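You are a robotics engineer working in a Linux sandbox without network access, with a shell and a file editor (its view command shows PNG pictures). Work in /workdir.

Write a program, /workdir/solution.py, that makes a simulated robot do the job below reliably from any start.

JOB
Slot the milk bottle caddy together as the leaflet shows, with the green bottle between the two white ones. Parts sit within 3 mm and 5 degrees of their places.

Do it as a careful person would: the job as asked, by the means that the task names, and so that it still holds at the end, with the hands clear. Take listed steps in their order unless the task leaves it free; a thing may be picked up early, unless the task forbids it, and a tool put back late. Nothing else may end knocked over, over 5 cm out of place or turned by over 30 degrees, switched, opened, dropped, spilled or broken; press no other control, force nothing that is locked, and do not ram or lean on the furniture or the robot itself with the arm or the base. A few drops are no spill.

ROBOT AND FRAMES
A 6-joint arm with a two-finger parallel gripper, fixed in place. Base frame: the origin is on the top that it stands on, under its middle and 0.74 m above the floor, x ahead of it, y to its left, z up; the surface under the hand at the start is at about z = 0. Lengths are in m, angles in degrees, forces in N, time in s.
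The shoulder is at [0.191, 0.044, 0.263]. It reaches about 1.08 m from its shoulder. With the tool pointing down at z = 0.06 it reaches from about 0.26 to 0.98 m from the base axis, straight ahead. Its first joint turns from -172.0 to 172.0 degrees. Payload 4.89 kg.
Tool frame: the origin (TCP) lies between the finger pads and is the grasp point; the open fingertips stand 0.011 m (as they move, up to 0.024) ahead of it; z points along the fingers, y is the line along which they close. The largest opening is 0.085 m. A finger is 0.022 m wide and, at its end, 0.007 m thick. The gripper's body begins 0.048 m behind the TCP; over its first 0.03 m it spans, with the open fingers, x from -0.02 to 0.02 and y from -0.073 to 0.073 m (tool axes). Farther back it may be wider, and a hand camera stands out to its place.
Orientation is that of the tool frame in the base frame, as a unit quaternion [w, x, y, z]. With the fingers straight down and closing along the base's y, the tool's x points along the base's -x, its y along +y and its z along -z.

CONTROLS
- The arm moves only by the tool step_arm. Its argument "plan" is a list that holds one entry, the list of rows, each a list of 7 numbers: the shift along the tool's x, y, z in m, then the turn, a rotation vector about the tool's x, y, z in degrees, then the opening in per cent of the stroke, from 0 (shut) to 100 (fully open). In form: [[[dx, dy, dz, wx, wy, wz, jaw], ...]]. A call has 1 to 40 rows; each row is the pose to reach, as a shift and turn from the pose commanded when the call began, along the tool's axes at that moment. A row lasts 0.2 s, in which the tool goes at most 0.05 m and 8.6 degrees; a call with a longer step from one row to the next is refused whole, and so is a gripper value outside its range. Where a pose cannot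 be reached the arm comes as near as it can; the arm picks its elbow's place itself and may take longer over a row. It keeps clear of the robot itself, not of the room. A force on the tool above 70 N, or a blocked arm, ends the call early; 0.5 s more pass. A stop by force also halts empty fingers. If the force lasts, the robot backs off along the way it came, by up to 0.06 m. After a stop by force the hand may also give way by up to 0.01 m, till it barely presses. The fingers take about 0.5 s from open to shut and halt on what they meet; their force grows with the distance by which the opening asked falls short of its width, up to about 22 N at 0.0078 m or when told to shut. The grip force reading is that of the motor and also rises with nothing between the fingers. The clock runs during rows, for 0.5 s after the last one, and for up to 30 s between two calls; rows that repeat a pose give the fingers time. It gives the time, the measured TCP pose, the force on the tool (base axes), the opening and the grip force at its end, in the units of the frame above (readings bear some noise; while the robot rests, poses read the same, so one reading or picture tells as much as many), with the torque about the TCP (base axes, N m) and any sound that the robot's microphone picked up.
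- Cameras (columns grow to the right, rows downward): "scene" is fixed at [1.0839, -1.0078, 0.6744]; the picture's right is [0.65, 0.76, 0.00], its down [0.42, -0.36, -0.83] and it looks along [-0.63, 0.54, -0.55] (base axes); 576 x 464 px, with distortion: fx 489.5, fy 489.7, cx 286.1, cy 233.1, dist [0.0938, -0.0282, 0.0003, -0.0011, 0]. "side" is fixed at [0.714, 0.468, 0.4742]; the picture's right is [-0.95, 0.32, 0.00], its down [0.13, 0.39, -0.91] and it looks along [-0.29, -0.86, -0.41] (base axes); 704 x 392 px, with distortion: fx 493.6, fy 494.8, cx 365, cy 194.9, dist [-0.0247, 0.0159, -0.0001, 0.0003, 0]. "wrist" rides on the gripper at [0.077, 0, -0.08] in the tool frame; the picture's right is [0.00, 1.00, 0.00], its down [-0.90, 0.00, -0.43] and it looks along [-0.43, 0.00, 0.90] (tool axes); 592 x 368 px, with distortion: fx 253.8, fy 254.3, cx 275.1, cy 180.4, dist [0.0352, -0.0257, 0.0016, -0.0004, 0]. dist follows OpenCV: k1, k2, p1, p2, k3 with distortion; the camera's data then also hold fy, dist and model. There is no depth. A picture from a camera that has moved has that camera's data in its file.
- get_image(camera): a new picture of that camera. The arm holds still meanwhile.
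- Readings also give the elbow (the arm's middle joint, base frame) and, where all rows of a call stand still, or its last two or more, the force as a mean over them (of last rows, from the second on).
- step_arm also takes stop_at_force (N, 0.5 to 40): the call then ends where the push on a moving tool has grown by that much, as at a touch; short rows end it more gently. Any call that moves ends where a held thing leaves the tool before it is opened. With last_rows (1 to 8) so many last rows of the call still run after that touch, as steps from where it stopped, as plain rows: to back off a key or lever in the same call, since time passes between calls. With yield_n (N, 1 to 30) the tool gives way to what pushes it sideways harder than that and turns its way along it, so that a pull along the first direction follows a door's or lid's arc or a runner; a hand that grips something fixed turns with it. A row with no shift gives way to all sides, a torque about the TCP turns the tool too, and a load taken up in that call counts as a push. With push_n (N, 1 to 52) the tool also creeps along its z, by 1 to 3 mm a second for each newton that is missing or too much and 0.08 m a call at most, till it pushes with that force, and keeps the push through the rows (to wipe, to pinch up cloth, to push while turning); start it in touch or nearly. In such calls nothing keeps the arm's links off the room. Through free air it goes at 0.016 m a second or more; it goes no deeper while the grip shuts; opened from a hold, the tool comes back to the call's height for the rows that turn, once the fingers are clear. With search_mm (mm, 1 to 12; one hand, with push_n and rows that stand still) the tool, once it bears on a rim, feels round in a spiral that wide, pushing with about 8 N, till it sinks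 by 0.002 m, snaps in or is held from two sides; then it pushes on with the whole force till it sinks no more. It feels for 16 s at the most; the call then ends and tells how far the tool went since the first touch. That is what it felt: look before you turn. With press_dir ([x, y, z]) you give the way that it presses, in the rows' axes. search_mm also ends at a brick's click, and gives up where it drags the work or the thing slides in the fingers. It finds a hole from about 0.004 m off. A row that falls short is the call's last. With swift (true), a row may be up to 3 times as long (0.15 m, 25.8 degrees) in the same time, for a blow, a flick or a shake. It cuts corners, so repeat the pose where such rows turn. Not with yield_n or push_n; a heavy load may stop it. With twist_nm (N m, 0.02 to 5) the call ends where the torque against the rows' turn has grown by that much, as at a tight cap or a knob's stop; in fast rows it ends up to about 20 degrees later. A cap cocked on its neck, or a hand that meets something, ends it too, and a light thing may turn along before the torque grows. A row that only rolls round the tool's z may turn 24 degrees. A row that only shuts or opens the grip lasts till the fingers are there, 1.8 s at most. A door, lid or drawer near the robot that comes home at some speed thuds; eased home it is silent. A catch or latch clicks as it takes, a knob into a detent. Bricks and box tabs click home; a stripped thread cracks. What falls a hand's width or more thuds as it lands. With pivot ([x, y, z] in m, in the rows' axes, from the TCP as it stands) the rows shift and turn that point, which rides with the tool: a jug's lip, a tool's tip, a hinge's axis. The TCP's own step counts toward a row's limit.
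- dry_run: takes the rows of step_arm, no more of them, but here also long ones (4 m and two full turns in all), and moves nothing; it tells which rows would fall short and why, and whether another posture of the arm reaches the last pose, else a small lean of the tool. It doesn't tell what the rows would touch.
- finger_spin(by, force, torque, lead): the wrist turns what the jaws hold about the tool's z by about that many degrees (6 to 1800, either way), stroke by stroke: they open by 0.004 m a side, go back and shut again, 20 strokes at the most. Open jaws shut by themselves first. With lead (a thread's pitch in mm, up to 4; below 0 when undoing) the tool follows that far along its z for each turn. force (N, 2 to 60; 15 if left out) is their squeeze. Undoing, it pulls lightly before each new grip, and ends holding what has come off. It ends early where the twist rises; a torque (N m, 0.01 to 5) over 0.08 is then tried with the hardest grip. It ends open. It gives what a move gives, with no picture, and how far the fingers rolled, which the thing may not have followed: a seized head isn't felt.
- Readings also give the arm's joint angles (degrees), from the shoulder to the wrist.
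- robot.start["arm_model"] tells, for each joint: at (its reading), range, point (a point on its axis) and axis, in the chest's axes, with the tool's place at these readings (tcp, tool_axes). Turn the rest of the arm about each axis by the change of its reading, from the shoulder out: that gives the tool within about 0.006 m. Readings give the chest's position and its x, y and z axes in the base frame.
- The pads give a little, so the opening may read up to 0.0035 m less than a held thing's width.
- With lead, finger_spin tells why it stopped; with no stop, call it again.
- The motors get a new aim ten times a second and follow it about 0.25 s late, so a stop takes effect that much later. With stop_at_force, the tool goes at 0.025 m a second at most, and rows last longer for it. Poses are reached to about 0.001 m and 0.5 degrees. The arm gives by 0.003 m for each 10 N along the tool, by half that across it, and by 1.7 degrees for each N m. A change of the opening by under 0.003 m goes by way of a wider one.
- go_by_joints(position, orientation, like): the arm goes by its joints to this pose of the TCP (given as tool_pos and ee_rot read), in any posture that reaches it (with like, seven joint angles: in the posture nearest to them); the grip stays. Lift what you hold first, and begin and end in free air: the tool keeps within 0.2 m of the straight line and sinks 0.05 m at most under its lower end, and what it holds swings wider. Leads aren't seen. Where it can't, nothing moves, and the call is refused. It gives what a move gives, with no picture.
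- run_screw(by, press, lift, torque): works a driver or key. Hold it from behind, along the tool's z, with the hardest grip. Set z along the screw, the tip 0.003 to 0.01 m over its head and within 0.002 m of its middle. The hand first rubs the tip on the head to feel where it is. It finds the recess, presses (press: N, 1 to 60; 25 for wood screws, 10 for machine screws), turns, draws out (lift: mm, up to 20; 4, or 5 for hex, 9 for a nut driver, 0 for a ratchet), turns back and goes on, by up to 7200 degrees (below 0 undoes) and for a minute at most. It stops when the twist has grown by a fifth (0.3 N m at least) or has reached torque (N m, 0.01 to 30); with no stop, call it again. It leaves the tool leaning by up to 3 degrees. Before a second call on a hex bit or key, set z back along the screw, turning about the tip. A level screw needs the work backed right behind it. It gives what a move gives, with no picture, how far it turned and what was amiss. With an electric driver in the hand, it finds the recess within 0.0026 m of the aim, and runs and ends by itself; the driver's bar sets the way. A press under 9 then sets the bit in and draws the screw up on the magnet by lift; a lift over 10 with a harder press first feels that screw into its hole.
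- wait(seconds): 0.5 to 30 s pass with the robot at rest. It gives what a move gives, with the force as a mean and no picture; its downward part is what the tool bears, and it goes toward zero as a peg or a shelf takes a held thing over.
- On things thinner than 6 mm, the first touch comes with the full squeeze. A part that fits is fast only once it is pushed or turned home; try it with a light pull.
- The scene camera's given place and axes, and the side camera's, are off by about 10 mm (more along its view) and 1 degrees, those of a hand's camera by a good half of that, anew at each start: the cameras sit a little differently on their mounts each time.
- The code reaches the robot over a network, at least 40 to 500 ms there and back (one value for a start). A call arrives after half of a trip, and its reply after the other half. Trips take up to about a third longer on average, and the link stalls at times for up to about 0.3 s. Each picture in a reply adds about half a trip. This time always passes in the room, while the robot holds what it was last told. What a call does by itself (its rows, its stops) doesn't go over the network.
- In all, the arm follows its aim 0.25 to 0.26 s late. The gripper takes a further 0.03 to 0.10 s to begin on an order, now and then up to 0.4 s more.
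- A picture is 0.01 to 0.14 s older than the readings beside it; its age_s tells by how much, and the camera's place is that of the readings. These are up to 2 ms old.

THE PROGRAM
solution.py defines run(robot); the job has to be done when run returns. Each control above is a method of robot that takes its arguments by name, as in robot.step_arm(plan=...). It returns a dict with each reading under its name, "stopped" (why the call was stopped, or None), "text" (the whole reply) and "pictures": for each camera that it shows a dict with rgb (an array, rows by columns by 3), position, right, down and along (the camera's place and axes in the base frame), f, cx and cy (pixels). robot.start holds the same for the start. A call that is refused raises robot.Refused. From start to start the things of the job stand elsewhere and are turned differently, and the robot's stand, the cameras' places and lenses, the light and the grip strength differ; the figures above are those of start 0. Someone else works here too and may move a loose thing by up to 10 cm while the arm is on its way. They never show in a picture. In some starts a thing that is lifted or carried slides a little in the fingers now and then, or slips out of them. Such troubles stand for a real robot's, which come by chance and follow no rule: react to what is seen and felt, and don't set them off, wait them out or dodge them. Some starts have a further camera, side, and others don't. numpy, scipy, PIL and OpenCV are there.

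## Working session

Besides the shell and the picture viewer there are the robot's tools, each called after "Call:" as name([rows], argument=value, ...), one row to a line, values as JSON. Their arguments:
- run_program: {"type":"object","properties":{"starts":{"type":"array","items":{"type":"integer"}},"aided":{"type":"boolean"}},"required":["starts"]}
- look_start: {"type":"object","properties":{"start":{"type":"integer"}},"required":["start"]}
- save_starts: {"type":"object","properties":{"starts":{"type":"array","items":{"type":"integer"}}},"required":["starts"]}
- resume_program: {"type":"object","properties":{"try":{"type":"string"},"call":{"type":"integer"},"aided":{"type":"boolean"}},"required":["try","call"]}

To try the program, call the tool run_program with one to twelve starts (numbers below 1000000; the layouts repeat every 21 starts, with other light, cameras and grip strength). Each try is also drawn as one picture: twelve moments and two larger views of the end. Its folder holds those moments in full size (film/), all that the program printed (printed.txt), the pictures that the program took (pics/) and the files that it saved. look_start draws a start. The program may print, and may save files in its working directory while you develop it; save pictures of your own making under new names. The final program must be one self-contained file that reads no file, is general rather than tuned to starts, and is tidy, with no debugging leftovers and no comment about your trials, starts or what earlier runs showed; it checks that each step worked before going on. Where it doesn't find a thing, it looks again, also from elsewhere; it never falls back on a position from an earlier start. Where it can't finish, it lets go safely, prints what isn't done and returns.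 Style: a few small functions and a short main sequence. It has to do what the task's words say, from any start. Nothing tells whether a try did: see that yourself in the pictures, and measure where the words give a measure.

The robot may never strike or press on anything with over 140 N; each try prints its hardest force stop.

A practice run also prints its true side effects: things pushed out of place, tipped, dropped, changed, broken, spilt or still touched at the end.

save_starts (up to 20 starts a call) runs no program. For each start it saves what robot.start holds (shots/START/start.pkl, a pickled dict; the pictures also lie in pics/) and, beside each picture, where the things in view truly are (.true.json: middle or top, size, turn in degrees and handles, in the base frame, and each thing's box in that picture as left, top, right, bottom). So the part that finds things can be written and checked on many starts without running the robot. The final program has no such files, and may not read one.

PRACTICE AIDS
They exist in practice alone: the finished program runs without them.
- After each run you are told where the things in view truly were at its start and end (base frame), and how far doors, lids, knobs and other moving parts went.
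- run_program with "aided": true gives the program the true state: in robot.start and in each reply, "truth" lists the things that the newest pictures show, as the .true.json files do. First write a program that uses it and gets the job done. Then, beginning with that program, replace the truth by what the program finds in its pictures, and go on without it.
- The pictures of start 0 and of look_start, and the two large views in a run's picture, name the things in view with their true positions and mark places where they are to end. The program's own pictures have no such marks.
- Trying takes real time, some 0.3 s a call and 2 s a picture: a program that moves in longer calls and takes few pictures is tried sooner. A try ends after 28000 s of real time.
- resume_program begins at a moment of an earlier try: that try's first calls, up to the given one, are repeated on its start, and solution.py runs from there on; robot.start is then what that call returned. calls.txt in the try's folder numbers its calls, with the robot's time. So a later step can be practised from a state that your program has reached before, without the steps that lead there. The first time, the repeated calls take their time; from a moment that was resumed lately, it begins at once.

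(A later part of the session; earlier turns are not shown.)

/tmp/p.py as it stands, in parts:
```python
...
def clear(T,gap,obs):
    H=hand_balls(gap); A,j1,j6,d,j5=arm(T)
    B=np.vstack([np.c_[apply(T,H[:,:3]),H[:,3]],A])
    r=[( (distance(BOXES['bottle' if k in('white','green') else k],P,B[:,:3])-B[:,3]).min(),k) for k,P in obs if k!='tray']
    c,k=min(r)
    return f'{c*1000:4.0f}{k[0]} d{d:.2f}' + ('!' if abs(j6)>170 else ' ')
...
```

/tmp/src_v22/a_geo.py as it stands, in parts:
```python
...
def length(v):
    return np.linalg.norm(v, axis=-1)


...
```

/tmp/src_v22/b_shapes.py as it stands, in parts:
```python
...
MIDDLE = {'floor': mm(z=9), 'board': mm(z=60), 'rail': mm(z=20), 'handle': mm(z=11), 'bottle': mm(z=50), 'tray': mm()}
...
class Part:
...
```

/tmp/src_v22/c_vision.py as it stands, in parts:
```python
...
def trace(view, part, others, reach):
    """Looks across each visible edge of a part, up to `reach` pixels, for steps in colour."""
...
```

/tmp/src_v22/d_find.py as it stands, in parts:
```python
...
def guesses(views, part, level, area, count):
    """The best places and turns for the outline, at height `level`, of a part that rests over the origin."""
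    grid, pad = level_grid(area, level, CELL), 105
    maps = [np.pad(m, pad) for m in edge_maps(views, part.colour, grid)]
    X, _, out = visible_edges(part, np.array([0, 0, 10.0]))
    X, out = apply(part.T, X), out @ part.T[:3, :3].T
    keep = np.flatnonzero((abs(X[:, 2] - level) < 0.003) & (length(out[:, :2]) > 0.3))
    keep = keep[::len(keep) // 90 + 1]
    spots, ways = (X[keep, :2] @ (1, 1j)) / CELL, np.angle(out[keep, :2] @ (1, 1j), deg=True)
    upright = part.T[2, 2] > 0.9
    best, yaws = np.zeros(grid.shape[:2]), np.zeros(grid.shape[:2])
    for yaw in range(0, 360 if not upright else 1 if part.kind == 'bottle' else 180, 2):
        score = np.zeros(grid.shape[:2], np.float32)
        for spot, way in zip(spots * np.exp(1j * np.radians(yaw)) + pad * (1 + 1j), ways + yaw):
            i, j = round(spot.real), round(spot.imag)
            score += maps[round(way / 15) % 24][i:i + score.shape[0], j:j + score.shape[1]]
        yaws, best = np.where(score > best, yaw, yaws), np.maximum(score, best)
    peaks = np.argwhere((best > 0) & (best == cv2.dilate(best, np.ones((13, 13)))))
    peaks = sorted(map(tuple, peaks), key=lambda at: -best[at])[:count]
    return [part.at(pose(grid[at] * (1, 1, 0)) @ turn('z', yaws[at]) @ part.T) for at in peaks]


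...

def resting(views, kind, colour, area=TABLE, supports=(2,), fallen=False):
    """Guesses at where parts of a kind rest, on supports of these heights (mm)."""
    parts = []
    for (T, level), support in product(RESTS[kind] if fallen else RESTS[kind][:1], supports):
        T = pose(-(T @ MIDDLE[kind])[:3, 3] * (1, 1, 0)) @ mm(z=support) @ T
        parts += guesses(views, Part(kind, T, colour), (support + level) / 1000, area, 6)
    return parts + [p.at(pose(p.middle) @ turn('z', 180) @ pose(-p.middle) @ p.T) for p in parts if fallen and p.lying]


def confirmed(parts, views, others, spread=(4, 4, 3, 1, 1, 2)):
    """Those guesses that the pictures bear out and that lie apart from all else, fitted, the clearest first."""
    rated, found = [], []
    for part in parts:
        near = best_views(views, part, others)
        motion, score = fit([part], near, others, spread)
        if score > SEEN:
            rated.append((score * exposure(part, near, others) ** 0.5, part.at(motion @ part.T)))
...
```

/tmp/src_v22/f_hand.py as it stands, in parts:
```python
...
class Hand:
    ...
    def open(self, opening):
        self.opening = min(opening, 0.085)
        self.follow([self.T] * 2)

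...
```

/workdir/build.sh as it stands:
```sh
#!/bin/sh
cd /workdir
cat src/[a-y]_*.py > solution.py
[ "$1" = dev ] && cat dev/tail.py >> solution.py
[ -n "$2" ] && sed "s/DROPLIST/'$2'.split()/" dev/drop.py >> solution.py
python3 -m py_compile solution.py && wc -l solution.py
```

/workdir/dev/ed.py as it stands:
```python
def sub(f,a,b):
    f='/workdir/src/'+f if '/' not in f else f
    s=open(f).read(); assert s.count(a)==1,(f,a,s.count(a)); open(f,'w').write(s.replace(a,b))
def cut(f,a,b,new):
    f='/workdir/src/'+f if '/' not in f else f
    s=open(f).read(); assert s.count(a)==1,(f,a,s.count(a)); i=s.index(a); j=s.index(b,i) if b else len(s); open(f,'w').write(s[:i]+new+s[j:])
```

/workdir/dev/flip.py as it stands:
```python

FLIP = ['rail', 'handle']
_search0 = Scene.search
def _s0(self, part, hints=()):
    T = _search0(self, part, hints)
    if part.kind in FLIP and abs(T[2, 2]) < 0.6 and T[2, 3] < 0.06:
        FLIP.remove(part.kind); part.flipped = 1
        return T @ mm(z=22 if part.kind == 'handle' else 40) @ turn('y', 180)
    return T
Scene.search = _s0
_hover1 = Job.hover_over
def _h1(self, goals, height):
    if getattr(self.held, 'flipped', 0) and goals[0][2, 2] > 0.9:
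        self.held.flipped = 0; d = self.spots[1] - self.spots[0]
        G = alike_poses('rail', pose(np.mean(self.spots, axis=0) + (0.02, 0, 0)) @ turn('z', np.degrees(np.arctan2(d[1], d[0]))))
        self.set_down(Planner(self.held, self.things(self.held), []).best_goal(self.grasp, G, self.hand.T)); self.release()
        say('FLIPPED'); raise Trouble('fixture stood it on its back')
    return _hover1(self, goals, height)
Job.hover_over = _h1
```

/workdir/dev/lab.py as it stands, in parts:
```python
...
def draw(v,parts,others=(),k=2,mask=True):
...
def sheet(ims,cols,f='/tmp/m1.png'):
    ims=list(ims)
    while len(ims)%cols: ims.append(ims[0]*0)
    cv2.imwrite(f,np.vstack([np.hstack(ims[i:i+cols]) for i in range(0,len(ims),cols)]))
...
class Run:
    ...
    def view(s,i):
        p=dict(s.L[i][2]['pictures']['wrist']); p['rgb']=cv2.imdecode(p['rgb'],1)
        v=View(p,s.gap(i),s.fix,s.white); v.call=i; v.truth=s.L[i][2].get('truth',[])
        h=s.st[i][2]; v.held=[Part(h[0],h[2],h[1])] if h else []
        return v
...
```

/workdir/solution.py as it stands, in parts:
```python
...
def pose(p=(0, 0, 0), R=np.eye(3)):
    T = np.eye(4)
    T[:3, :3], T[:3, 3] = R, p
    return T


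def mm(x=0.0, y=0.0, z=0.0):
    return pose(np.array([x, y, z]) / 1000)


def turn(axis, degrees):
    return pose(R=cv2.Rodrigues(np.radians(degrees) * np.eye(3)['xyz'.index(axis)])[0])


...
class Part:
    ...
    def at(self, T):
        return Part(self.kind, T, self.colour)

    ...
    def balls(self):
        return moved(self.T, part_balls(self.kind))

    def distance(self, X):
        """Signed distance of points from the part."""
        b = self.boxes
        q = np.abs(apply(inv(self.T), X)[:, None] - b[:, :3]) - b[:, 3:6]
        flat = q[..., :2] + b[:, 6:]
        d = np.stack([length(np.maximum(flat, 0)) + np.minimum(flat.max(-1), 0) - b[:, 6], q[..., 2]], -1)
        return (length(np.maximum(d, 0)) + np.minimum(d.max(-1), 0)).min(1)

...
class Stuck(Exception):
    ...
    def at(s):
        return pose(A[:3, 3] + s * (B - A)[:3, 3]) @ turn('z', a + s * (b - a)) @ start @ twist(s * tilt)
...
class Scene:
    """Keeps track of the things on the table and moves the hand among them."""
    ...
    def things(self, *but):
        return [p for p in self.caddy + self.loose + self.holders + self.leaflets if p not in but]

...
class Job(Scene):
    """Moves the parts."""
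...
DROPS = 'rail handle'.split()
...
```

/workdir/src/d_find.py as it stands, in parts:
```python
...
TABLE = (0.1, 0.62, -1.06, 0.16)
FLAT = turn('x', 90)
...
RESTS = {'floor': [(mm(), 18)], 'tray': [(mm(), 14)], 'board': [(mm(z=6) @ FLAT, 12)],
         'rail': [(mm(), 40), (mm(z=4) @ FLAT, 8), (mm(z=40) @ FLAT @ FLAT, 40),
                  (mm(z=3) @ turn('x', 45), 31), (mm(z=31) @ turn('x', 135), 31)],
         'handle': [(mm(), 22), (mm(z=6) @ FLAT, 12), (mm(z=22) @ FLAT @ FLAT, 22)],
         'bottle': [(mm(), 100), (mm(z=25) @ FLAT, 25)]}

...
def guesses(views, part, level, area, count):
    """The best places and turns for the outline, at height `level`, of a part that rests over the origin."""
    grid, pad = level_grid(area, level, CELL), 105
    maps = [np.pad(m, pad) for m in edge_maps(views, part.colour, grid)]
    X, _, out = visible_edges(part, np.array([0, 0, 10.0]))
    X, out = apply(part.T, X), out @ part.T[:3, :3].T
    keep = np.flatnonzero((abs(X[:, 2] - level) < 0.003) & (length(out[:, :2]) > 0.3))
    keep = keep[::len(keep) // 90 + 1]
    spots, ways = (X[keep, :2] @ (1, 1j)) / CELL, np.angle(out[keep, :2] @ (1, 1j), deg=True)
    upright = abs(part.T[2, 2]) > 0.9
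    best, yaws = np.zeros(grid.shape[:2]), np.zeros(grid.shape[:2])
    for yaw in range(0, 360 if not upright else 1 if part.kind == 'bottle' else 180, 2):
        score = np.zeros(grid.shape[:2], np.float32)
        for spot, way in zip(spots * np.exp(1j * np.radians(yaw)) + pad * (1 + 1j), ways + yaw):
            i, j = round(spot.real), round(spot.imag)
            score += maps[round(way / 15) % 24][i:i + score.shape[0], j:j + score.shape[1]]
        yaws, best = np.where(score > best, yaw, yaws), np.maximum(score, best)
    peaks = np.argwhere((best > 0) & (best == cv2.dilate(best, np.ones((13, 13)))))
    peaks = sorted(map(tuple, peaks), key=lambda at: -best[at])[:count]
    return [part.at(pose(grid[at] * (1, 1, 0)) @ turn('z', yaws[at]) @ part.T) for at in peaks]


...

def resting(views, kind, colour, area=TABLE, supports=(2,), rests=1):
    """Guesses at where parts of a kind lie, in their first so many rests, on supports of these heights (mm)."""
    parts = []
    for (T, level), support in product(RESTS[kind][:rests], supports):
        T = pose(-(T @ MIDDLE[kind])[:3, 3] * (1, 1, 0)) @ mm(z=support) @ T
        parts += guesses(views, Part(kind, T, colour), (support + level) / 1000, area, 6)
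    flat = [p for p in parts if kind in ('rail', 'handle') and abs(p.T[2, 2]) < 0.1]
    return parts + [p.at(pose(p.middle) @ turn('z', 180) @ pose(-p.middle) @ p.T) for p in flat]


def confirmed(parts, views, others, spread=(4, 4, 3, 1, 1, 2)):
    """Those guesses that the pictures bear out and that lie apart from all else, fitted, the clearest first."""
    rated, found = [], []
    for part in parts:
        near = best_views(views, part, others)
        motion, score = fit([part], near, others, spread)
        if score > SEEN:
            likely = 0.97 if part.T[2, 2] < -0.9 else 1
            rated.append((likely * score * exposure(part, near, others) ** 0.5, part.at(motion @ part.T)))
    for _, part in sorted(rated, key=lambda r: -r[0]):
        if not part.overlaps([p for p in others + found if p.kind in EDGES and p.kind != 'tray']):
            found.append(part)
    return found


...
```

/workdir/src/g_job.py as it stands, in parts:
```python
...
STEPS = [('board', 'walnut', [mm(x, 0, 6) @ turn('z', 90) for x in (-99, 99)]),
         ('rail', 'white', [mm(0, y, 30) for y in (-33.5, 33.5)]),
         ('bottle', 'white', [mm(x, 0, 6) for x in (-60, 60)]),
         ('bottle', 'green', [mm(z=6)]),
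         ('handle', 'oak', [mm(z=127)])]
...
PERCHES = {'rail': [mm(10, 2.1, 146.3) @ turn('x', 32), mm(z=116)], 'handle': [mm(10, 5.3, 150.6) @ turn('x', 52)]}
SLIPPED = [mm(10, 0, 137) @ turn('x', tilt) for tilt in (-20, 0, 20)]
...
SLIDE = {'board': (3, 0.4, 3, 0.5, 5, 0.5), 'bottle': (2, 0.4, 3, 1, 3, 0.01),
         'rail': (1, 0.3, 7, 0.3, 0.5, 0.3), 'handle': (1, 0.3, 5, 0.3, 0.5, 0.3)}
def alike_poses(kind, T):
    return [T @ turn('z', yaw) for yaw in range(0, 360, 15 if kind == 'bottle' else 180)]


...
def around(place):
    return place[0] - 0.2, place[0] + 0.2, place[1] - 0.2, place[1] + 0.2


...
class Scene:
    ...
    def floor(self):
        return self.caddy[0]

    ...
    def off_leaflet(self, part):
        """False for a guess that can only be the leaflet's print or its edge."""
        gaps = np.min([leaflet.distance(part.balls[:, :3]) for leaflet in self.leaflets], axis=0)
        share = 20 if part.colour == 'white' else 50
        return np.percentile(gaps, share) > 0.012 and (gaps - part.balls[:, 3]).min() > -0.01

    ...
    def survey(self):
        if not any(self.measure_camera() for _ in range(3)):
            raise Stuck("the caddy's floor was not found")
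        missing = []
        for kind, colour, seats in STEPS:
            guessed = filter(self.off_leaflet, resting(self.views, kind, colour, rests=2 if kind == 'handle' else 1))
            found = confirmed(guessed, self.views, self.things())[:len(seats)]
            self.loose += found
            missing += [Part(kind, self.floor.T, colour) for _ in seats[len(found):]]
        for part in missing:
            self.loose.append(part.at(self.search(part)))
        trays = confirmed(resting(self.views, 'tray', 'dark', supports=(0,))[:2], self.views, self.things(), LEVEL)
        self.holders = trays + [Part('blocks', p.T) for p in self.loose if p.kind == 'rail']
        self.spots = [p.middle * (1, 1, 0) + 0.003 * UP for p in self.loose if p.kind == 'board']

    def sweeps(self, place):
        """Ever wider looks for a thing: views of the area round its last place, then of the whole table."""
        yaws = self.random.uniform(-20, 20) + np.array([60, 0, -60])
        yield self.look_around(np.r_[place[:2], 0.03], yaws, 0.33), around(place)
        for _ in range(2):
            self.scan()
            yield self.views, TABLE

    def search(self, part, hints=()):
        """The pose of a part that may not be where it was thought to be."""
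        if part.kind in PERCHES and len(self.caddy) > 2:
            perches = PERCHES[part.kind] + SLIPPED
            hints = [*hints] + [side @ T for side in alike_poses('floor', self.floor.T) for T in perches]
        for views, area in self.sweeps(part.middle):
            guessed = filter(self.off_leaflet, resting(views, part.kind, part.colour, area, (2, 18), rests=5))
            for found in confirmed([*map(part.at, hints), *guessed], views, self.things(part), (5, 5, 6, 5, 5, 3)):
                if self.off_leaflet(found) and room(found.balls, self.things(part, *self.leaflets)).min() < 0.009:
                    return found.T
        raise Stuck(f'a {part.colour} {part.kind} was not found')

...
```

```bash
cd /workdir; awk '/^\[208 /{f=1} f' runs/040_start15/trace.txt | grep -v "refit_caddy\|settle" | sed -n 1,34p | cut -c1-125; awk '/^\[652 /{f=1} f' runs/040_start15/trace.txt | grep "feel\|pick\|let_go\|STUCK\|floor err" | cut -c1-125 | awk 'NR<400' | grep -n "STUCK\|pick\|let_go"; awk '/^\[(8[0-9][0-9]|9[0-4][0-9]) /' runs/040_start15/trace.txt | grep -v settle | tail -22 | cut -c1-125
```

```text
[208 355] search -> handle err [-0.4 -1.3 -1.3] yaw 0.4 tilt 1.1/0
[208 355] pick ==== oak handle
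[213 372] refit -> 0.39 d[-0.5  0.1 -0.2] r0.3 handle err [-0.9 -1.3 -1.5] yaw 0.5 tilt 0.9/0
[216 377] feel left [ 0.3 -0.5  0.1] r [-0.  0.  0.] gap 0.0278
[218 378] refit_held -> 0.25 d[-0.   0.1  0. ] r0.2 handle err [-0.9 -1.3 -1.7] yaw -0.1 tilt 1.1/0 n 1
[222 396] refit_held -> 0.44 d[ 0.1 -0.1 -4.1] r0.1 handle err [-0.1 -1.6 -2.5] yaw 0.2 tilt 0.9/1 n 1
[224 400] feel left [ 0.  -0.4  8.4] r [ 0.2 -0.2  0. ] gap 0.0122
[226 403] plan -> rail cost 5.14 g[8] stage True
[226 403] pick ==== white rail
[232 418] refit -> 0.42 d[0.4 0.1 0.6] r0.4 rail err [-0.  -1.2  0.8] yaw 0.0 tilt 90.0/90
[234 422] feel left [-0.1 -0.1 -1.2] r [-0.  0.  0.] gap 0.0562
[236 424] refit_held -> 0.57 d[ 0.  -0.3  0.1] r0.3 rail err [ 0.4 -1.2  0.5] yaw 0.1 tilt 90.2/90 n 1
[242 436] refit_held -> 0.43 d[-0.5  1.5 -0.8] r0.2 rail err [ 0.3 -1.9  0.3] yaw 0.7 tilt 31.8/148 n 1
[244 438] refit_held -> 0.46 d[-0.   0.1 -0.1] r0.0 rail err [ 1.  -1.5  0.5] yaw 0.2 tilt 32.5/148 n 1
[253 447] feel left [ 0.2 -0.3  4.3] r [0.1 0.4 0.2] gap 0.04
[255 450] search white rail
[262 469] search -> rail err [ 3.5  0.4 -0.3] yaw 0.4 tilt 0.2/180
[262 469] plan -> rail cost 1.28 g[14] stage False
[262 469] pick ==== white rail
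[267 494] refit -> 0.62 d[-2.  -0.9  0.5] r0.1 rail err [ 1.6 -0.5  0.3] yaw 0.3 tilt 0.2/180
[273 501] feel left [0.8 0.8 0.4] r [ 0. -0. -0.] gap 0.0241
[275 502] refit_held -> 0.39 d[-0.   0.1 -0. ] r0.0 rail err [1.6 0.2 0.4] yaw 0.4 tilt 0.3/180 n 1
[276 504] let_go 
[278 505] refit_held -> 0.37 d[-0.   0.1 -2. ] r0.1 rail err [ 1.6 -0.5 -1.9] yaw 0.5 tilt 0.3/180 n 1
[284 513] feel left [0.  0.5 8.3] r [ 0. -0.  0.] gap 0.0079
[292 525] find_caddy -> floor err [ 0.3 -0.7 -0.3] yaw 0.4 tilt 0.0/0
[292 525] search white rail
[298 542] search -> rail err [ 0.4 -0.7 -0.1] yaw 0.4 tilt 0.4/180
[298 542] plan -> rail cost 1.28 g[0] stage False
[298 542] pick ==== white rail
[303 564] refit -> 0.56 d[ 1.3 -0.4  1.2] r0.5 rail err [ 1.7 -1.1  1.2] yaw 0.4 tilt 0.3/180
[307 570] feel left [-0.2  1.2 -1.2] r [ 0.  0. -0.] gap 0.0242
[309 572] refit_held -> 0.42 d[ 0.  -0.1  0. ] r0.1 rail err [ 1.3 -0.   0.9] yaw 0.1 tilt 0.3/180 n 1
[314 578] refit_held -> 0.36 d[ 0.  -0.1  1.2] r0.0 rail err [ 1.3 -1.1  2.3] yaw -0.5 tilt 0.3/180 n 1
1:[652 1093] pick ==== white rail
9:[695 1170] pick ==== white rail
15:[731 1240] pick ==== white rail
23:[770 1300] pick ==== white rail
31:[810 1356] STUCK the white rail did not go into its seat
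32:[810 1356] let_go 
33:[812 1359] pick ==== white rail
56:[915 1461] let_go 
61:[961 1564] STUCK the caddy was not found
62:[961 1564] let_go 
63:[963 1592] pick ==== white bottle
65:[980 1622] let_go 
70:[1029 1721] STUCK the caddy was not found
71:[1029 1721] let_go 
72:[1031 1746] pick ==== white bottle
74:[1046 1777] let_go 
79:[1097 1881] STUCK the caddy was not found
80:[1097 1881] let_go 
81:[1099 1905] pick ==== green bottle
83:[1112 1934] let_go 
88:[1159 2038] STUCK the caddy was not found
89:[1159 2038] let_go 
90:[1161 2066] pick ==== oak handle
92:[1178 2094] let_go 
96:[1221 2184] STUCK the caddy was not found
97:[1221 2184] let_go 
101:[1238 2248] let_go 
[863 1418] refit_held -> 0.39 d[-0.   0.   1.6] r0.0 rail err [-0.5 -0.6  3.9] yaw -0.1 tilt 0.3/6 n 1
[863 1418] refit_caddy -> 0.48 d[0.2 0.  0. ] r0.0 floor err [ 0.4 -0.7 -0.1] yaw -0.3 tilt 0.0/0
[871 1425] feel left [ 0.1  0.9 62.1] r [-0.2 -0.1  0.2] gap 0.0082
[874 1426] refit_held -> 0.39 d[-0.   0.   0.5] r0.0 rail err [-0.3 -0.9  3.9] yaw -0.2 tilt 0.3/6 n 1
[874 1426] refit_caddy -> 0.47 d[-0.3  0.4 -0. ] r0.1 floor err [ 0.1 -0.3 -0.1] yaw -0.4 tilt 0.0/0
[879 1431] feel left [-0.8  0.6 62.4] r [ 0.  -0.1  0. ] gap 0.0082
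[882 1433] refit_held -> 0.40 d[-0.   0.   0.3] r0.0 rail err [-1.1 -0.1  4.3] yaw 0.6 tilt 0.2/6 n 1
[882 1433] refit_caddy -> 0.47 d[ 0.2 -0.   0. ] r0.2 floor err [ 0.3 -0.3 -0.1] yaw -0.3 tilt 0.0/0
[885 1436] feel left [ 0.6  1.7 53.5] r [0.7 0.3 0.1] gap 0.0082
[888 1438] refit_held -> 0.37 d[ 0.  -0.1  6.9] r0.1 rail err [-0.2 -0.1  2.1] yaw -0.2 tilt 0.1/5 n 1
[888 1438] refit_caddy -> 0.44 d[-0.3  0.6  0. ] r0.4 floor err [-0.  -0.7 -0.1] yaw 0.4 tilt 0.0/0
[893 1443] feel left [-0.7  0.3 60.8] r [ 0.2 -0.2  0.1] gap 0.0082
[896 1444] refit_held -> 0.35 d[0.  0.  1.4] r0.1 rail err [-0.5 -0.9  3.6] yaw 0.2 tilt 0.1/6 n 1
[896 1444] refit_caddy -> 0.40 d[-0.   0.1  0. ] r0.2 floor err [ 1.  -0.6 -0. ] yaw 0.2 tilt 0.0/0
[904 1451] feel left [-0.6  0.8 61.6] r [0.7 0.2 0.2] gap 0.0082
[907 1453] refit_held -> 0.34 d[ 0.  -0.   0.2] r0.1 rail err [ 0.3 -0.1  3.5] yaw 0.0 tilt 0.8/6 n 1
[907 1453] refit_caddy -> 0.45 d[-0.8  2.1  0. ] r0.7 floor err [ 1.2 -0.5 -0. ] yaw -0.5 tilt 0.0/0
[914 1460] feel left [-0.2  0.2 51.2] r [ 0.1 -0.2 -0. ] gap 0.008
[915 1461] let_go 
[918 1469] feel left [  0.1   0.3 137.1] r [ 0.3  0.5 -0. ] gap 0.008
[927 1486] refit_caddy -> 0.18 d[2.3 3.  0.5] r1.2 floor err [  20.2 -152.5  -10. ] yaw 18.5 tilt 0.0/9
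[944 1520] refit_caddy -> 0.18 d[ 0.9 -0.4  3.4] r0.8 floor err [  20.2 -152.5  -10. ] yaw 18.5 tilt 0.0/9
```

```bash
cd /workdir; cat >> dev/flip.py <<'EOF'
Job.assemble = _asm
_survey0 = Scene.survey
def _sv(self):
    _survey0(self); h = self.loose[-1]
    if h.kind == 'handle' and h.lying:
        h.T = h.T @ mm(z=22) @ turn('y', 180); h.flipped = 1; DROPS.clear(); FLIP.clear()
Scene.survey = _sv
EOF
sed -i 's/ + (0.02, 0, 0))/)/' dev/flip.py; ./build.sh dev "rail rail"; cat dev/flip.py >> solution.py; python3 -m py_compile solution.py
```

```text
1552 solution.py
```

Call:
run_program(starts=[20,12], aided=true)

```text
start 20: the program ran to its end; ended at 1494 s after 899 calls; force stops 0; side effects: none; picture: runs/041_start20/film.png
truly, at the start (base frame, m): caddy floor middle [0.295, -0.545, 0.009], turned -2.0 degrees; caddy end board middle [0.307, -0.897, 0.01], turned 94.0 degrees; caddy side rail middle [0.344, -0.134, 0.024], turned 166.0 degrees; caddy end board middle [0.298, -0.769, 0.01], turned 94.0 degrees; caddy side rail middle [0.358, -0.075, 0.024], turned 166.0 degrees; caddy handle middle [0.43, -0.372, 0.006], turned 60.0 degrees; white milk bottle middle [0.449, -0.724, 0.054], turned -3.0 degrees; green milk bottle middle [0.464, -0.908, 0.054], turned -176.0 degrees; white milk bottle middle [0.458, -0.823, 0.054], turned -176.0 degrees; caddy rail tray middle [0.348, -0.114, 0.009], turned 76.0 degrees
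truly, at the end (base frame, m): caddy floor middle [0.297, -0.544, 0.009], turned -2.0 degrees; caddy end board middle [0.198, -0.541, 0.079], turned 88.0 degrees; caddy side rail middle [0.296, -0.578, 0.05], turned 178.0 degrees; caddy end board middle [0.396, -0.548, 0.079], turned 88.0 degrees; caddy side rail middle [0.298, -0.511, 0.05], turned 178.0 degrees; caddy handle middle [0.296, -0.544, 0.147], turned 178.0 degrees; white milk bottle middle [0.356, -0.547, 0.056], turned 10.0 degrees; green milk bottle middle [0.297, -0.545, 0.056], turned 166.0 degrees; white milk bottle middle [0.237, -0.542, 0.056], turned -28.0 degrees; caddy board tray middle [0.363, -0.829, 0.007], turned 94.0 degrees; caddy leaflet middle [0.033, -0.555, 0.133], turned 92.0 degrees
Trying again: the fingers did not get round the board.
Trying again: the hand has no room to put the handle down.
Not finished: the oak handle did not go into its seat. Parts not put in: oak handle
calls 900 t 1494 cpu 282

start 12: the program ran to its end; ended at 592 s after 267 calls; force stops 0; side effects: none; picture: runs/041_start12/film.png
truly, at the start (base frame, m): caddy floor middle [0.29, -0.42, 0.009], turned 70.0 degrees; caddy end board middle [0.28, -0.853, 0.01], turned 83.0 degrees; caddy side rail middle [0.324, -0.103, 0.024], turned 166.0 degrees; caddy end board middle [0.296, -0.726, 0.01], turned 83.0 degrees; caddy side rail middle [0.339, -0.045, 0.024], turned 166.0 degrees; caddy handle middle [0.468, -0.425, 0.011], turned -114.0 degrees; white milk bottle middle [0.464, -0.711, 0.054], turned -84.0 degrees; green milk bottle middle [0.415, -0.891, 0.054], turned 79.0 degrees; white milk bottle middle [0.443, -0.809, 0.054], turned 173.0 degrees; caddy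 leaflet middle [-0.005, -0.427, 0.133], turned 79.0 degrees; caddy board tray middle [0.349, -0.797, 0.007], turned 83.0 degrees
truly, at the end (base frame, m): caddy floor middle [0.289, -0.421, 0.009], turned 70.0 degrees; caddy end board middle [0.322, -0.329, 0.079], turned 161.0 degrees; caddy side rail middle [0.32, -0.433, 0.05], turned -109.0 degrees; caddy end board middle [0.256, -0.514, 0.079], turned 160.0 degrees; caddy side rail middle [0.309, -0.245, 0.089], turned -98.0 degrees; caddy handle middle [0.468, -0.425, 0.011], turned -114.0 degrees; white milk bottle middle [0.464, -0.711, 0.054], turned -84.0 degrees; green milk bottle middle [0.415, -0.891, 0.054], turned 79.0 degrees; white milk bottle middle [0.443, -0.809, 0.054], turned 173.0 degrees; caddy rail tray middle [0.329, -0.083, 0.009], turned 76.0 degrees
Trying again: the rail slipped out of the fingers.
Trying again: the rail slipped out of the fingers.
Not finished: a white rail was not found. Parts not put in: white rail, white bottle, white bottle, green bottle, oak handle
calls 268 t 592 cpu 249
```

```bash
cd /workdir; for s in 20 12; do grep  "search ->\|drag ->\|raised\|FLIPPED\|DROPPED\|SOUND" runs/041_start$s/trace.txt | head -16 | cut -c1-110; echo; done
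```

```text
[35 87] pick raised Trouble('the fingers did not get round the board')
[50 128] search -> board err [ 0.4 -0.6  0.3] yaw -0.3 tilt 90.0/90
[351 696] search -> handle err [ 0.3 -1.2  1.3] yaw -0.2 tilt 54.6/128
[382 783] search -> handle err [ 0.1 -0.8  0.3] yaw 0.1 tilt 51.7/125

[142 259] DROPPED rail
[187 329] DROPPED rail
[201 366] search -> rail err [-0.3 -0.4  0. ] yaw 0.3 tilt 90.8/90
[265 558] search raised Stuck('a white rail was not found')
```

```bash
cd /workdir; awk '/^\[201 /{f=1} f' runs/041_start12/trace.txt | grep -v "refit_caddy\|settle" | cut -c1-135; awk '/^\[(2[0-9]|3[0-5]) /' runs/041_start20/trace.txt | cut -c1-135 | tail -6; OMP_NUM_THREADS=1 python3 - <<'EOF'
exec(open('/workdir/dev/lab.py').read())
A=Run('041_start12'); ids=[i for i in sorted(A.st) if i>210][:4]; print(ids)
sheet([draw(A.view(i),[],k=1,mask=False) for i in ids],2)
EOF
```

```text
[201 366] search -> rail err [-0.3 -0.4  0. ] yaw 0.3 tilt 90.8/90
[201 366] plan -> rail cost 6.12 g[12] stage True
[201 366] pick ==== white rail
[206 401] refit -> 0.53 d[ 0.3 -0.5  0.4] r0.2 rail err [-0.  -0.8  0.4] yaw 0.2 tilt 89.0/90
[212 409] feel left [ 0.2 -0.6  0.2] r [ 0. -0. -0.] gap 0.0558
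[214 410] refit_held -> 0.55 d[-0.1 -0.6 -0. ] r0.2 rail err [-0.2 -1.1  0.2] yaw 0.1 tilt 88.9/89 n 1
[216 418] let_go 
[225 438] find_caddy -> floor err [-0.8 -0.2 -0.3] yaw 0.6 tilt 0.0/0
[225 438] search white rail
[265 558] search raised Stuck('a white rail was not found')
[265 558] let_go 
[25 43] pick ==== walnut board
[30 79] refit -> 0.75 d[ 0.4 -0.1 -0.2] r0.2 board err [ 1.  -1.2  0.5] yaw -0.3 tilt 90.0/90
[33 83] settle 3 [-0.5 -0.1  1.1]
[34 86] feel left [ 1.1 -0.5  6. ] r [ 0. -0. -0.] gap 0.0521
[35 87] pick raised Trouble('the fingers did not get round the board')
[35 87] let_go 
[214, 221, 223, 225]
```

View /tmp/m1.png

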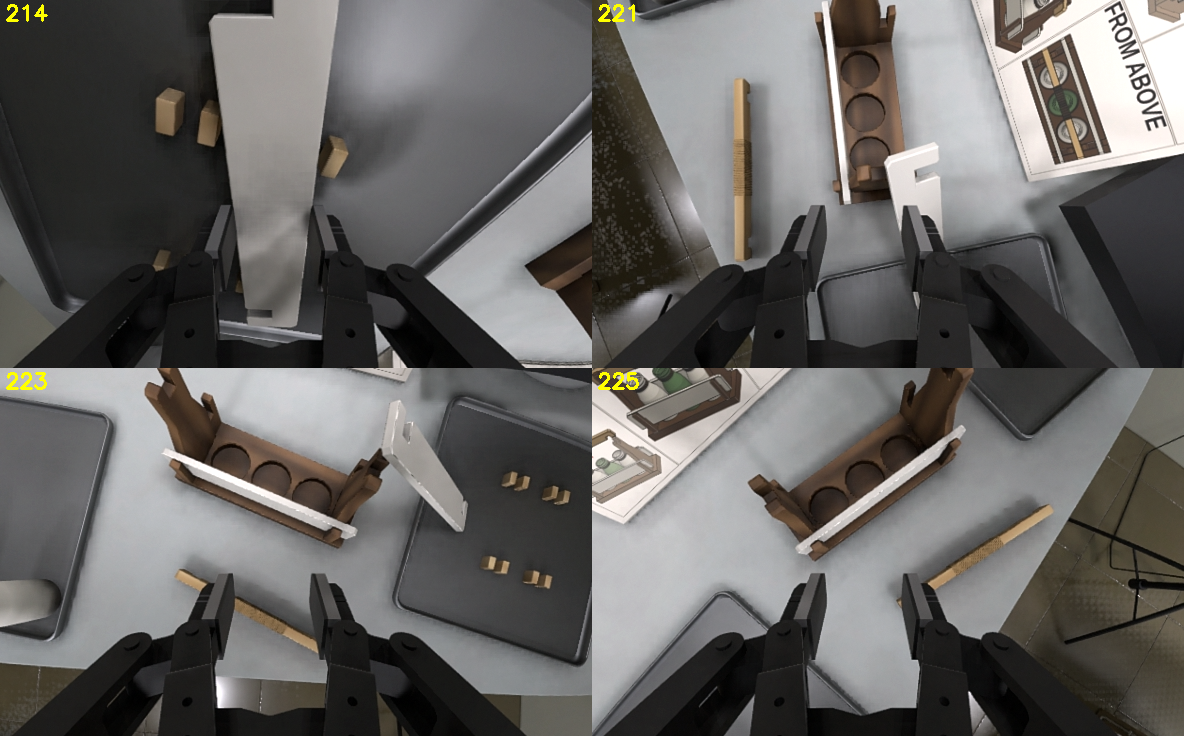

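```bash
cd /workdir; cat > dev/slips.py <<'EOF'
import glob,re,collections
C=collections.defaultdict(list); runs=0; picks=collections.Counter(); withslip=0
for f in sorted(glob.glob('/workdir/runs/*/trace.txt')):
    run=f.split('/')[-2]
    if int(run[:3])<15 or run[:3] in('033','036','037','038','039'): continue
    L=open(f).read().split('\n'); runs+=1; kind=None; n=0; dropped=False; flat=False; prev=''
    for i,l in enumerate(L):
        m=re.search(r'pick ==== \w+ (\w+)',l)
        if m: kind=m.group(1); picks[kind]+=1; dropped=False; seen=False; inpick=i
        if 'DROPPED' in l: dropped=True
        if kind and not dropped and not seen and ('held thing left' in l or 'slipped out' in l):
            seen=True; n+=1; nxt=next((x for x in L[i:] if 'search ->' in x or 'search raised' in x or 'find_caddy raised' in x),'')
            t=re.search(r'tilt ([\d.]+)/(\d+)',nxt); C[kind].append(run[:3]+run[9:]+':'+(t.group(2) if t else 'LOST'))
    withslip+=n>0
print(runs,withslip,dict(picks))
for k,v in C.items(): print(k,len(v),' '.join(v))
EOF
python3 dev/slips.py
```

```text
79 22 {'board': 363, 'rail': 287, 'bottle': 354, 'handle': 170}
board 11 01615:96 0169:90 01719:90 01825:90 02026:90 02459:90 027100:90 02715:90 02830:90 03515:90 04015:90
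bottle 9 01615:0 0167:0 0179:90 02026:90 02226:90 02659:90 0353:90 0356:0 0409:0
handle 2 0169:90 02110:0
rail 4 03419:97 0351:90 03510:180 0353:90
```

```bash
cd /workdir; python3 - <<'EOF'
s=open('dev/flip.py').read()
a=s.index("        G = alike_poses"); b=s.index("        self.set_down")
s=s[:a]+"""        G = [pose((x, y, 0)) @ turn('z', a) for x in (0.38, 0.43) for y in (-0.33, -0.37, -0.3) for a in range(0, 360, 15)]
        G = [T for T in G if min(p.distance(self.held.at(T).balls[:, :3]).min() for p in self.things(self.held)) > 0.025]
"""+s[b:]
open('dev/flip.py','w').write(s)
EOF
./build.sh dev "rail rail"; cat dev/flip.py >> solution.py; python3 -m py_compile solution.py
```

```text
1552 solution.py
```

Call:
run_program(starts=[20], aided=true)

```text
start 20: the program ran to its end; ended at 965 s after 474 calls; force stops 0; side effects: none; picture: runs/042_start20/film.png
truly, at the start (base frame, m): caddy floor middle [0.295, -0.545, 0.009], turned -2.0 degrees; caddy end board middle [0.307, -0.897, 0.01], turned 94.0 degrees; caddy side rail middle [0.344, -0.134, 0.024], turned 166.0 degrees; caddy end board middle [0.298, -0.769, 0.01], turned 94.0 degrees; caddy side rail middle [0.358, -0.075, 0.024], turned 166.0 degrees; caddy handle middle [0.43, -0.372, 0.006], turned 60.0 degrees; white milk bottle middle [0.449, -0.724, 0.054], turned -3.0 degrees; green milk bottle middle [0.464, -0.908, 0.054], turned -176.0 degrees; white milk bottle middle [0.458, -0.823, 0.054], turned -176.0 degrees; caddy rail tray middle [0.348, -0.114, 0.009], turned 76.0 degrees
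truly, at the end (base frame, m): caddy floor middle [0.294, -0.545, 0.009], turned -2.0 degrees; caddy end board middle [0.195, -0.541, 0.079], turned 87.0 degrees; caddy side rail middle [0.295, -0.512, 0.05], turned 178.0 degrees; caddy end board middle [0.393, -0.55, 0.079], turned -93.0 degrees; caddy side rail middle [0.292, -0.579, 0.05], turned 178.0 degrees; caddy handle middle [0.294, -0.546, 0.138], turned -2.0 degrees; white milk bottle middle [0.353, -0.548, 0.056], turned -5.0 degrees; green milk bottle middle [0.294, -0.545, 0.056], turned 166.0 degrees; white milk bottle middle [0.233, -0.543, 0.056], turned 16.0 degrees; caddy leaflet middle [0.033, -0.555, 0.133], turned 92.0 degrees; caddy rail tray middle [0.348, -0.114, 0.009], turned 76.0 degrees
Trying again: fixture stood it on its back.
Trying again: the handle had to be drawn into the open.
Trying again: the handle had to be drawn into the open.
The caddy is together.
calls 475 t 965 cpu 224
```

```bash
cd /workdir; for s in 20; do grep  "search ->\|drag\|raised\|FLIPPED\|DROPPED\|SOUND" runs/042_start$s/trace.txt | head -16 | cut -c1-110; echo; done
```

```text
[327 614] search -> handle err [ 0.1 -0.7  1.6] yaw -0.7 tilt 54.1/128
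[349 662] FLIPPED
[364 702] search -> handle err [ 0.3 -0.5 -0.9] yaw -0.0 tilt 179.6/180
[364 702] drag oak handle [ 381.3 -330.5   10.1]
[373 734] drag -> [ 381.1 -375.3   10.5]
[387 767] search -> handle err [ 0.1 -0.7 -1. ] yaw -0.4 tilt 179.6/180
[387 767] drag oak handle [ 380.1 -373.7   10. ]
[396 800] drag -> [ 357.4 -412.6   10.3]
[410 834] search -> handle err [ 0.5 -0.3 -0.1] yaw -0.1 tilt 88.0/90
[442 901] search -> handle err [-0.5 -0.1  0.9] yaw -0.7 tilt 53.9/53
```

```bash
cd /workdir; cp -r src /tmp/src_v23; cat > /tmp/e1.py <<'EOF'
exec(open('dev/ed.py').read())
cut('d_find.py',"         'rail': [(mm(), 40), (mm(z=4)","         'bottle': [(mm(), 100)","""         'rail': [(mm(), 40), (mm(z=4) @ FLAT, 8), (mm(z=3) @ turn('x', 45), 31)],
         'handle': [(mm(), 22), (mm(z=6) @ FLAT, 12)],
""")
sub('d_find.py',"upright = abs(part.T[2, 2]) > 0.9","upright = part.T[2, 2] > 0.9")
cut('d_find.py',"def resting(","def confirmed","""def resting(views, kind, colour, area=TABLE, supports=(2,), fallen=False):
    \"\"\"Guesses at where parts of a kind rest, on supports of these heights (mm).\"\"\"
    parts = []
    for (T, level), support in product(RESTS[kind] if fallen else RESTS[kind][:1], supports):
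        T = pose(-(T @ MIDDLE[kind])[:3, 3] * (1, 1, 0)) @ mm(z=support) @ T
        parts += guesses(views, Part(kind, T, colour), (support + level) / 1000, area, 6)
    return parts


def both_ways(parts):
    \"\"\"The parts, and each bar among them once more with its notches on the other side.\"\"\"
    bars = [p for p in parts if p.kind in ('rail', 'handle')]
    return parts + [p.at(p.T @ MIDDLE[p.kind] @ turn('y', 180) @ inv(MIDDLE[p.kind])) for p in bars]


""")
sub('d_find.py',"likely = 0.97 if part.T[2, 2] < -0.9 else 1","likely = 0.97 if part.T[2, 2] < -0.5 else 1")
sub('g_job.py',"""            guessed = filter(self.off_leaflet, resting(self.views, kind, colour, rests=2 if kind == 'handle' else 1))
""","""            guessed = both_ways(resting(self.views, kind, colour, fallen=kind == 'handle'))
            guessed = [p for p in guessed if p.T[2, 2] > -0.5 and self.off_leaflet(p)]
""")
cut('g_job.py',"        if part.kind in PERCHES and len(self.caddy) > 2:","                if self.off_leaflet(found)","""        hinted = [part.at(T) for T in hints]
        if part.kind in PERCHES and len(self.caddy) > 2:
            sides = alike_poses('floor', self.floor.T)
            hinted += both_ways([part.at(side @ T) for side in sides for T in PERCHES[part.kind] + SLIPPED])
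        for views, area in self.sweeps(part.middle):
            guessed = both_ways(resting(views, part.kind, part.colour, area, (2, 18), fallen=True))
            guessed = [p for p in guessed if self.off_leaflet(p)]
            for found in confirmed(hinted + guessed, views, self.things(part), (5, 5, 6, 5, 5, 3)):
""")
EOF
python3 /tmp/e1.py; awk 'length>120' src/*.py
cat > dev/research.py <<'EOF'
# replays every bar search of earlier dev runs on the saved pictures
exec(open('/workdir/dev/lab.py').read())
import re
for run in sys.argv[1:]:
    A=Run(run); out=[]
    for l in open(f'/workdir/runs/{run}/trace.txt'):
        m=re.match(r'\[(\d+) \d+\] search (white rail|oak handle)',l)
        if not m: continue
        ids=[i for i in sorted(A.st) if i>int(m.group(1))][:3]; ps=A.parts(ids[0]); V=[A.view(i) for i in ids]; kind=m.group(2).split()[1]
        J=Job.__new__(Job); J.leaflets=[p for p in ps if p.kind=='leaflet']; J.holders=[p for p in ps if p.kind in('tray','blocks')]
        seats=[ps[0].T@S for _,_,ss in STEPS for S in ss]
        J.caddy=[ps[0]]+[p for p in ps if p.kind in SLIDE and min(abs(p.T-T).max() for T in seats)<1e-6]; J.loose=[p for p in ps if p.kind in SLIDE and p not in J.caddy]
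        nxt=[i for i in sorted(A.st) if i>ids[-1]]
        if not nxt: continue
        after=A.parts(nxt[0]); ch=[p for p,q in zip(ps,after) if p.kind==kind and p in J.loose and abs(p.T-q.T).max()>1e-6]
        if not ch: continue
        r=ch[0]; J.sweeps=lambda place:[(V,around(place))]
        try:
            T=J.search(r); c=r.at(T).middle; t=min((t for v in V for t in v.truth if t['name'].endswith(kind)),key=lambda t:length(c-t['centre']))
            tilt=np.degrees(np.arccos(np.clip(T[2,2],-1,1))); bad=abs(tilt-t['tilt'])>12 or length(c-t['centre'])>0.006
            out.append(f"{kind[0]}{tilt:.0f}/{t['tilt']}"+(f' BAD@{ids[0]} {length(c-t["centre"])*1000:.0f}' if bad else ''))
        except Stuck: out.append(f'none@{ids[0]}')
    print(run,' '.join(out),flush=True)
EOF
export OMP_NUM_THREADS=1; (python3 dev/research.py 034_start14 034_start12 034_start19 035_start3 035_start15 042_start20 041_start20 035_start8 > /tmp/a.txt 2>&1 & python3 dev/research.py 035_start10 040_start15 040_start9 035_start1 027_start100 027_start43 027_start50 027_start98 > /tmp/b.txt 2>&1; wait); cat /tmp/a.txt /tmp/b.txt
```

```text
Still running in the background as job /tmp/bash_jobs.1000/9b6155c449e9 (pid 7303).
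```

```bash
cat /tmp/bash_jobs.1000/9b6155c449e9/rc; cat /tmp/a.txt; echo ----; cat /tmp/b.txt; cd /workdir; ls; wc -l src/*
```

```text
034_start14 r67/67 r0/0 r89/90 r19/20 h89/90 h51/53
034_start12 r86/85 r0/0 r0/0 h90/90 h51/52
034_start19 r60/63 r89/90 r0/0 r88/90 r95/97 r19/20 h89/90 h50/51
035_start3 r90/90 r19/20 r62/62 r90/90 r50/50 h89/90 h89/90 h51/52
035_start15 r80/79 r19/20 r114/114 r0/0 h94/98 h52/53
042_start20 h125/128 h180/180 h180/180 h88/90 h54/53
041_start20 h125/128 h128/125
035_start8 r92/88 r19/20 r90/90 r19/20 h179/180
----
035_start10 r0/0 r97/99 r180/180 r177/177 r177/177 r177/177 r177/177 r177/177 r177/177 h90/90 h50/51
040_start15 r90/90 h1/0 r180/180 r180/180 r180/180 r180/180 r180/180
040_start9 r0/0 h0/0
035_start1 r91/89 r1/0 r65/65 r92/90 r91/90 r91/90 h0/0 r89/90 r91/90 r90/90 h0/0 r90/90 h0/0
027_start100 r63/63 h1/0 r63/63 r64/65 r90/90 r90/90 r90/90 r90/90 r90/90 r0/0 r0/0 h0/0 h90/90 h99/90 h100/90 h92/90 h90/90 h93/90 h95/90
__pycache__
build.sh
dev
pics
runs
shots
solution.py
src
start0
   62 src/a_geo.py
  181 src/b_shapes.py
  172 src/c_vision.py
  141 src/d_find.py
  234 src/e_ways.py
   68 src/f_hand.py
  568 src/g_job.py
 1426 totalcat: /tmp/bash_jobs.1000/9b6155c449e9/rc: No such file or directory
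```

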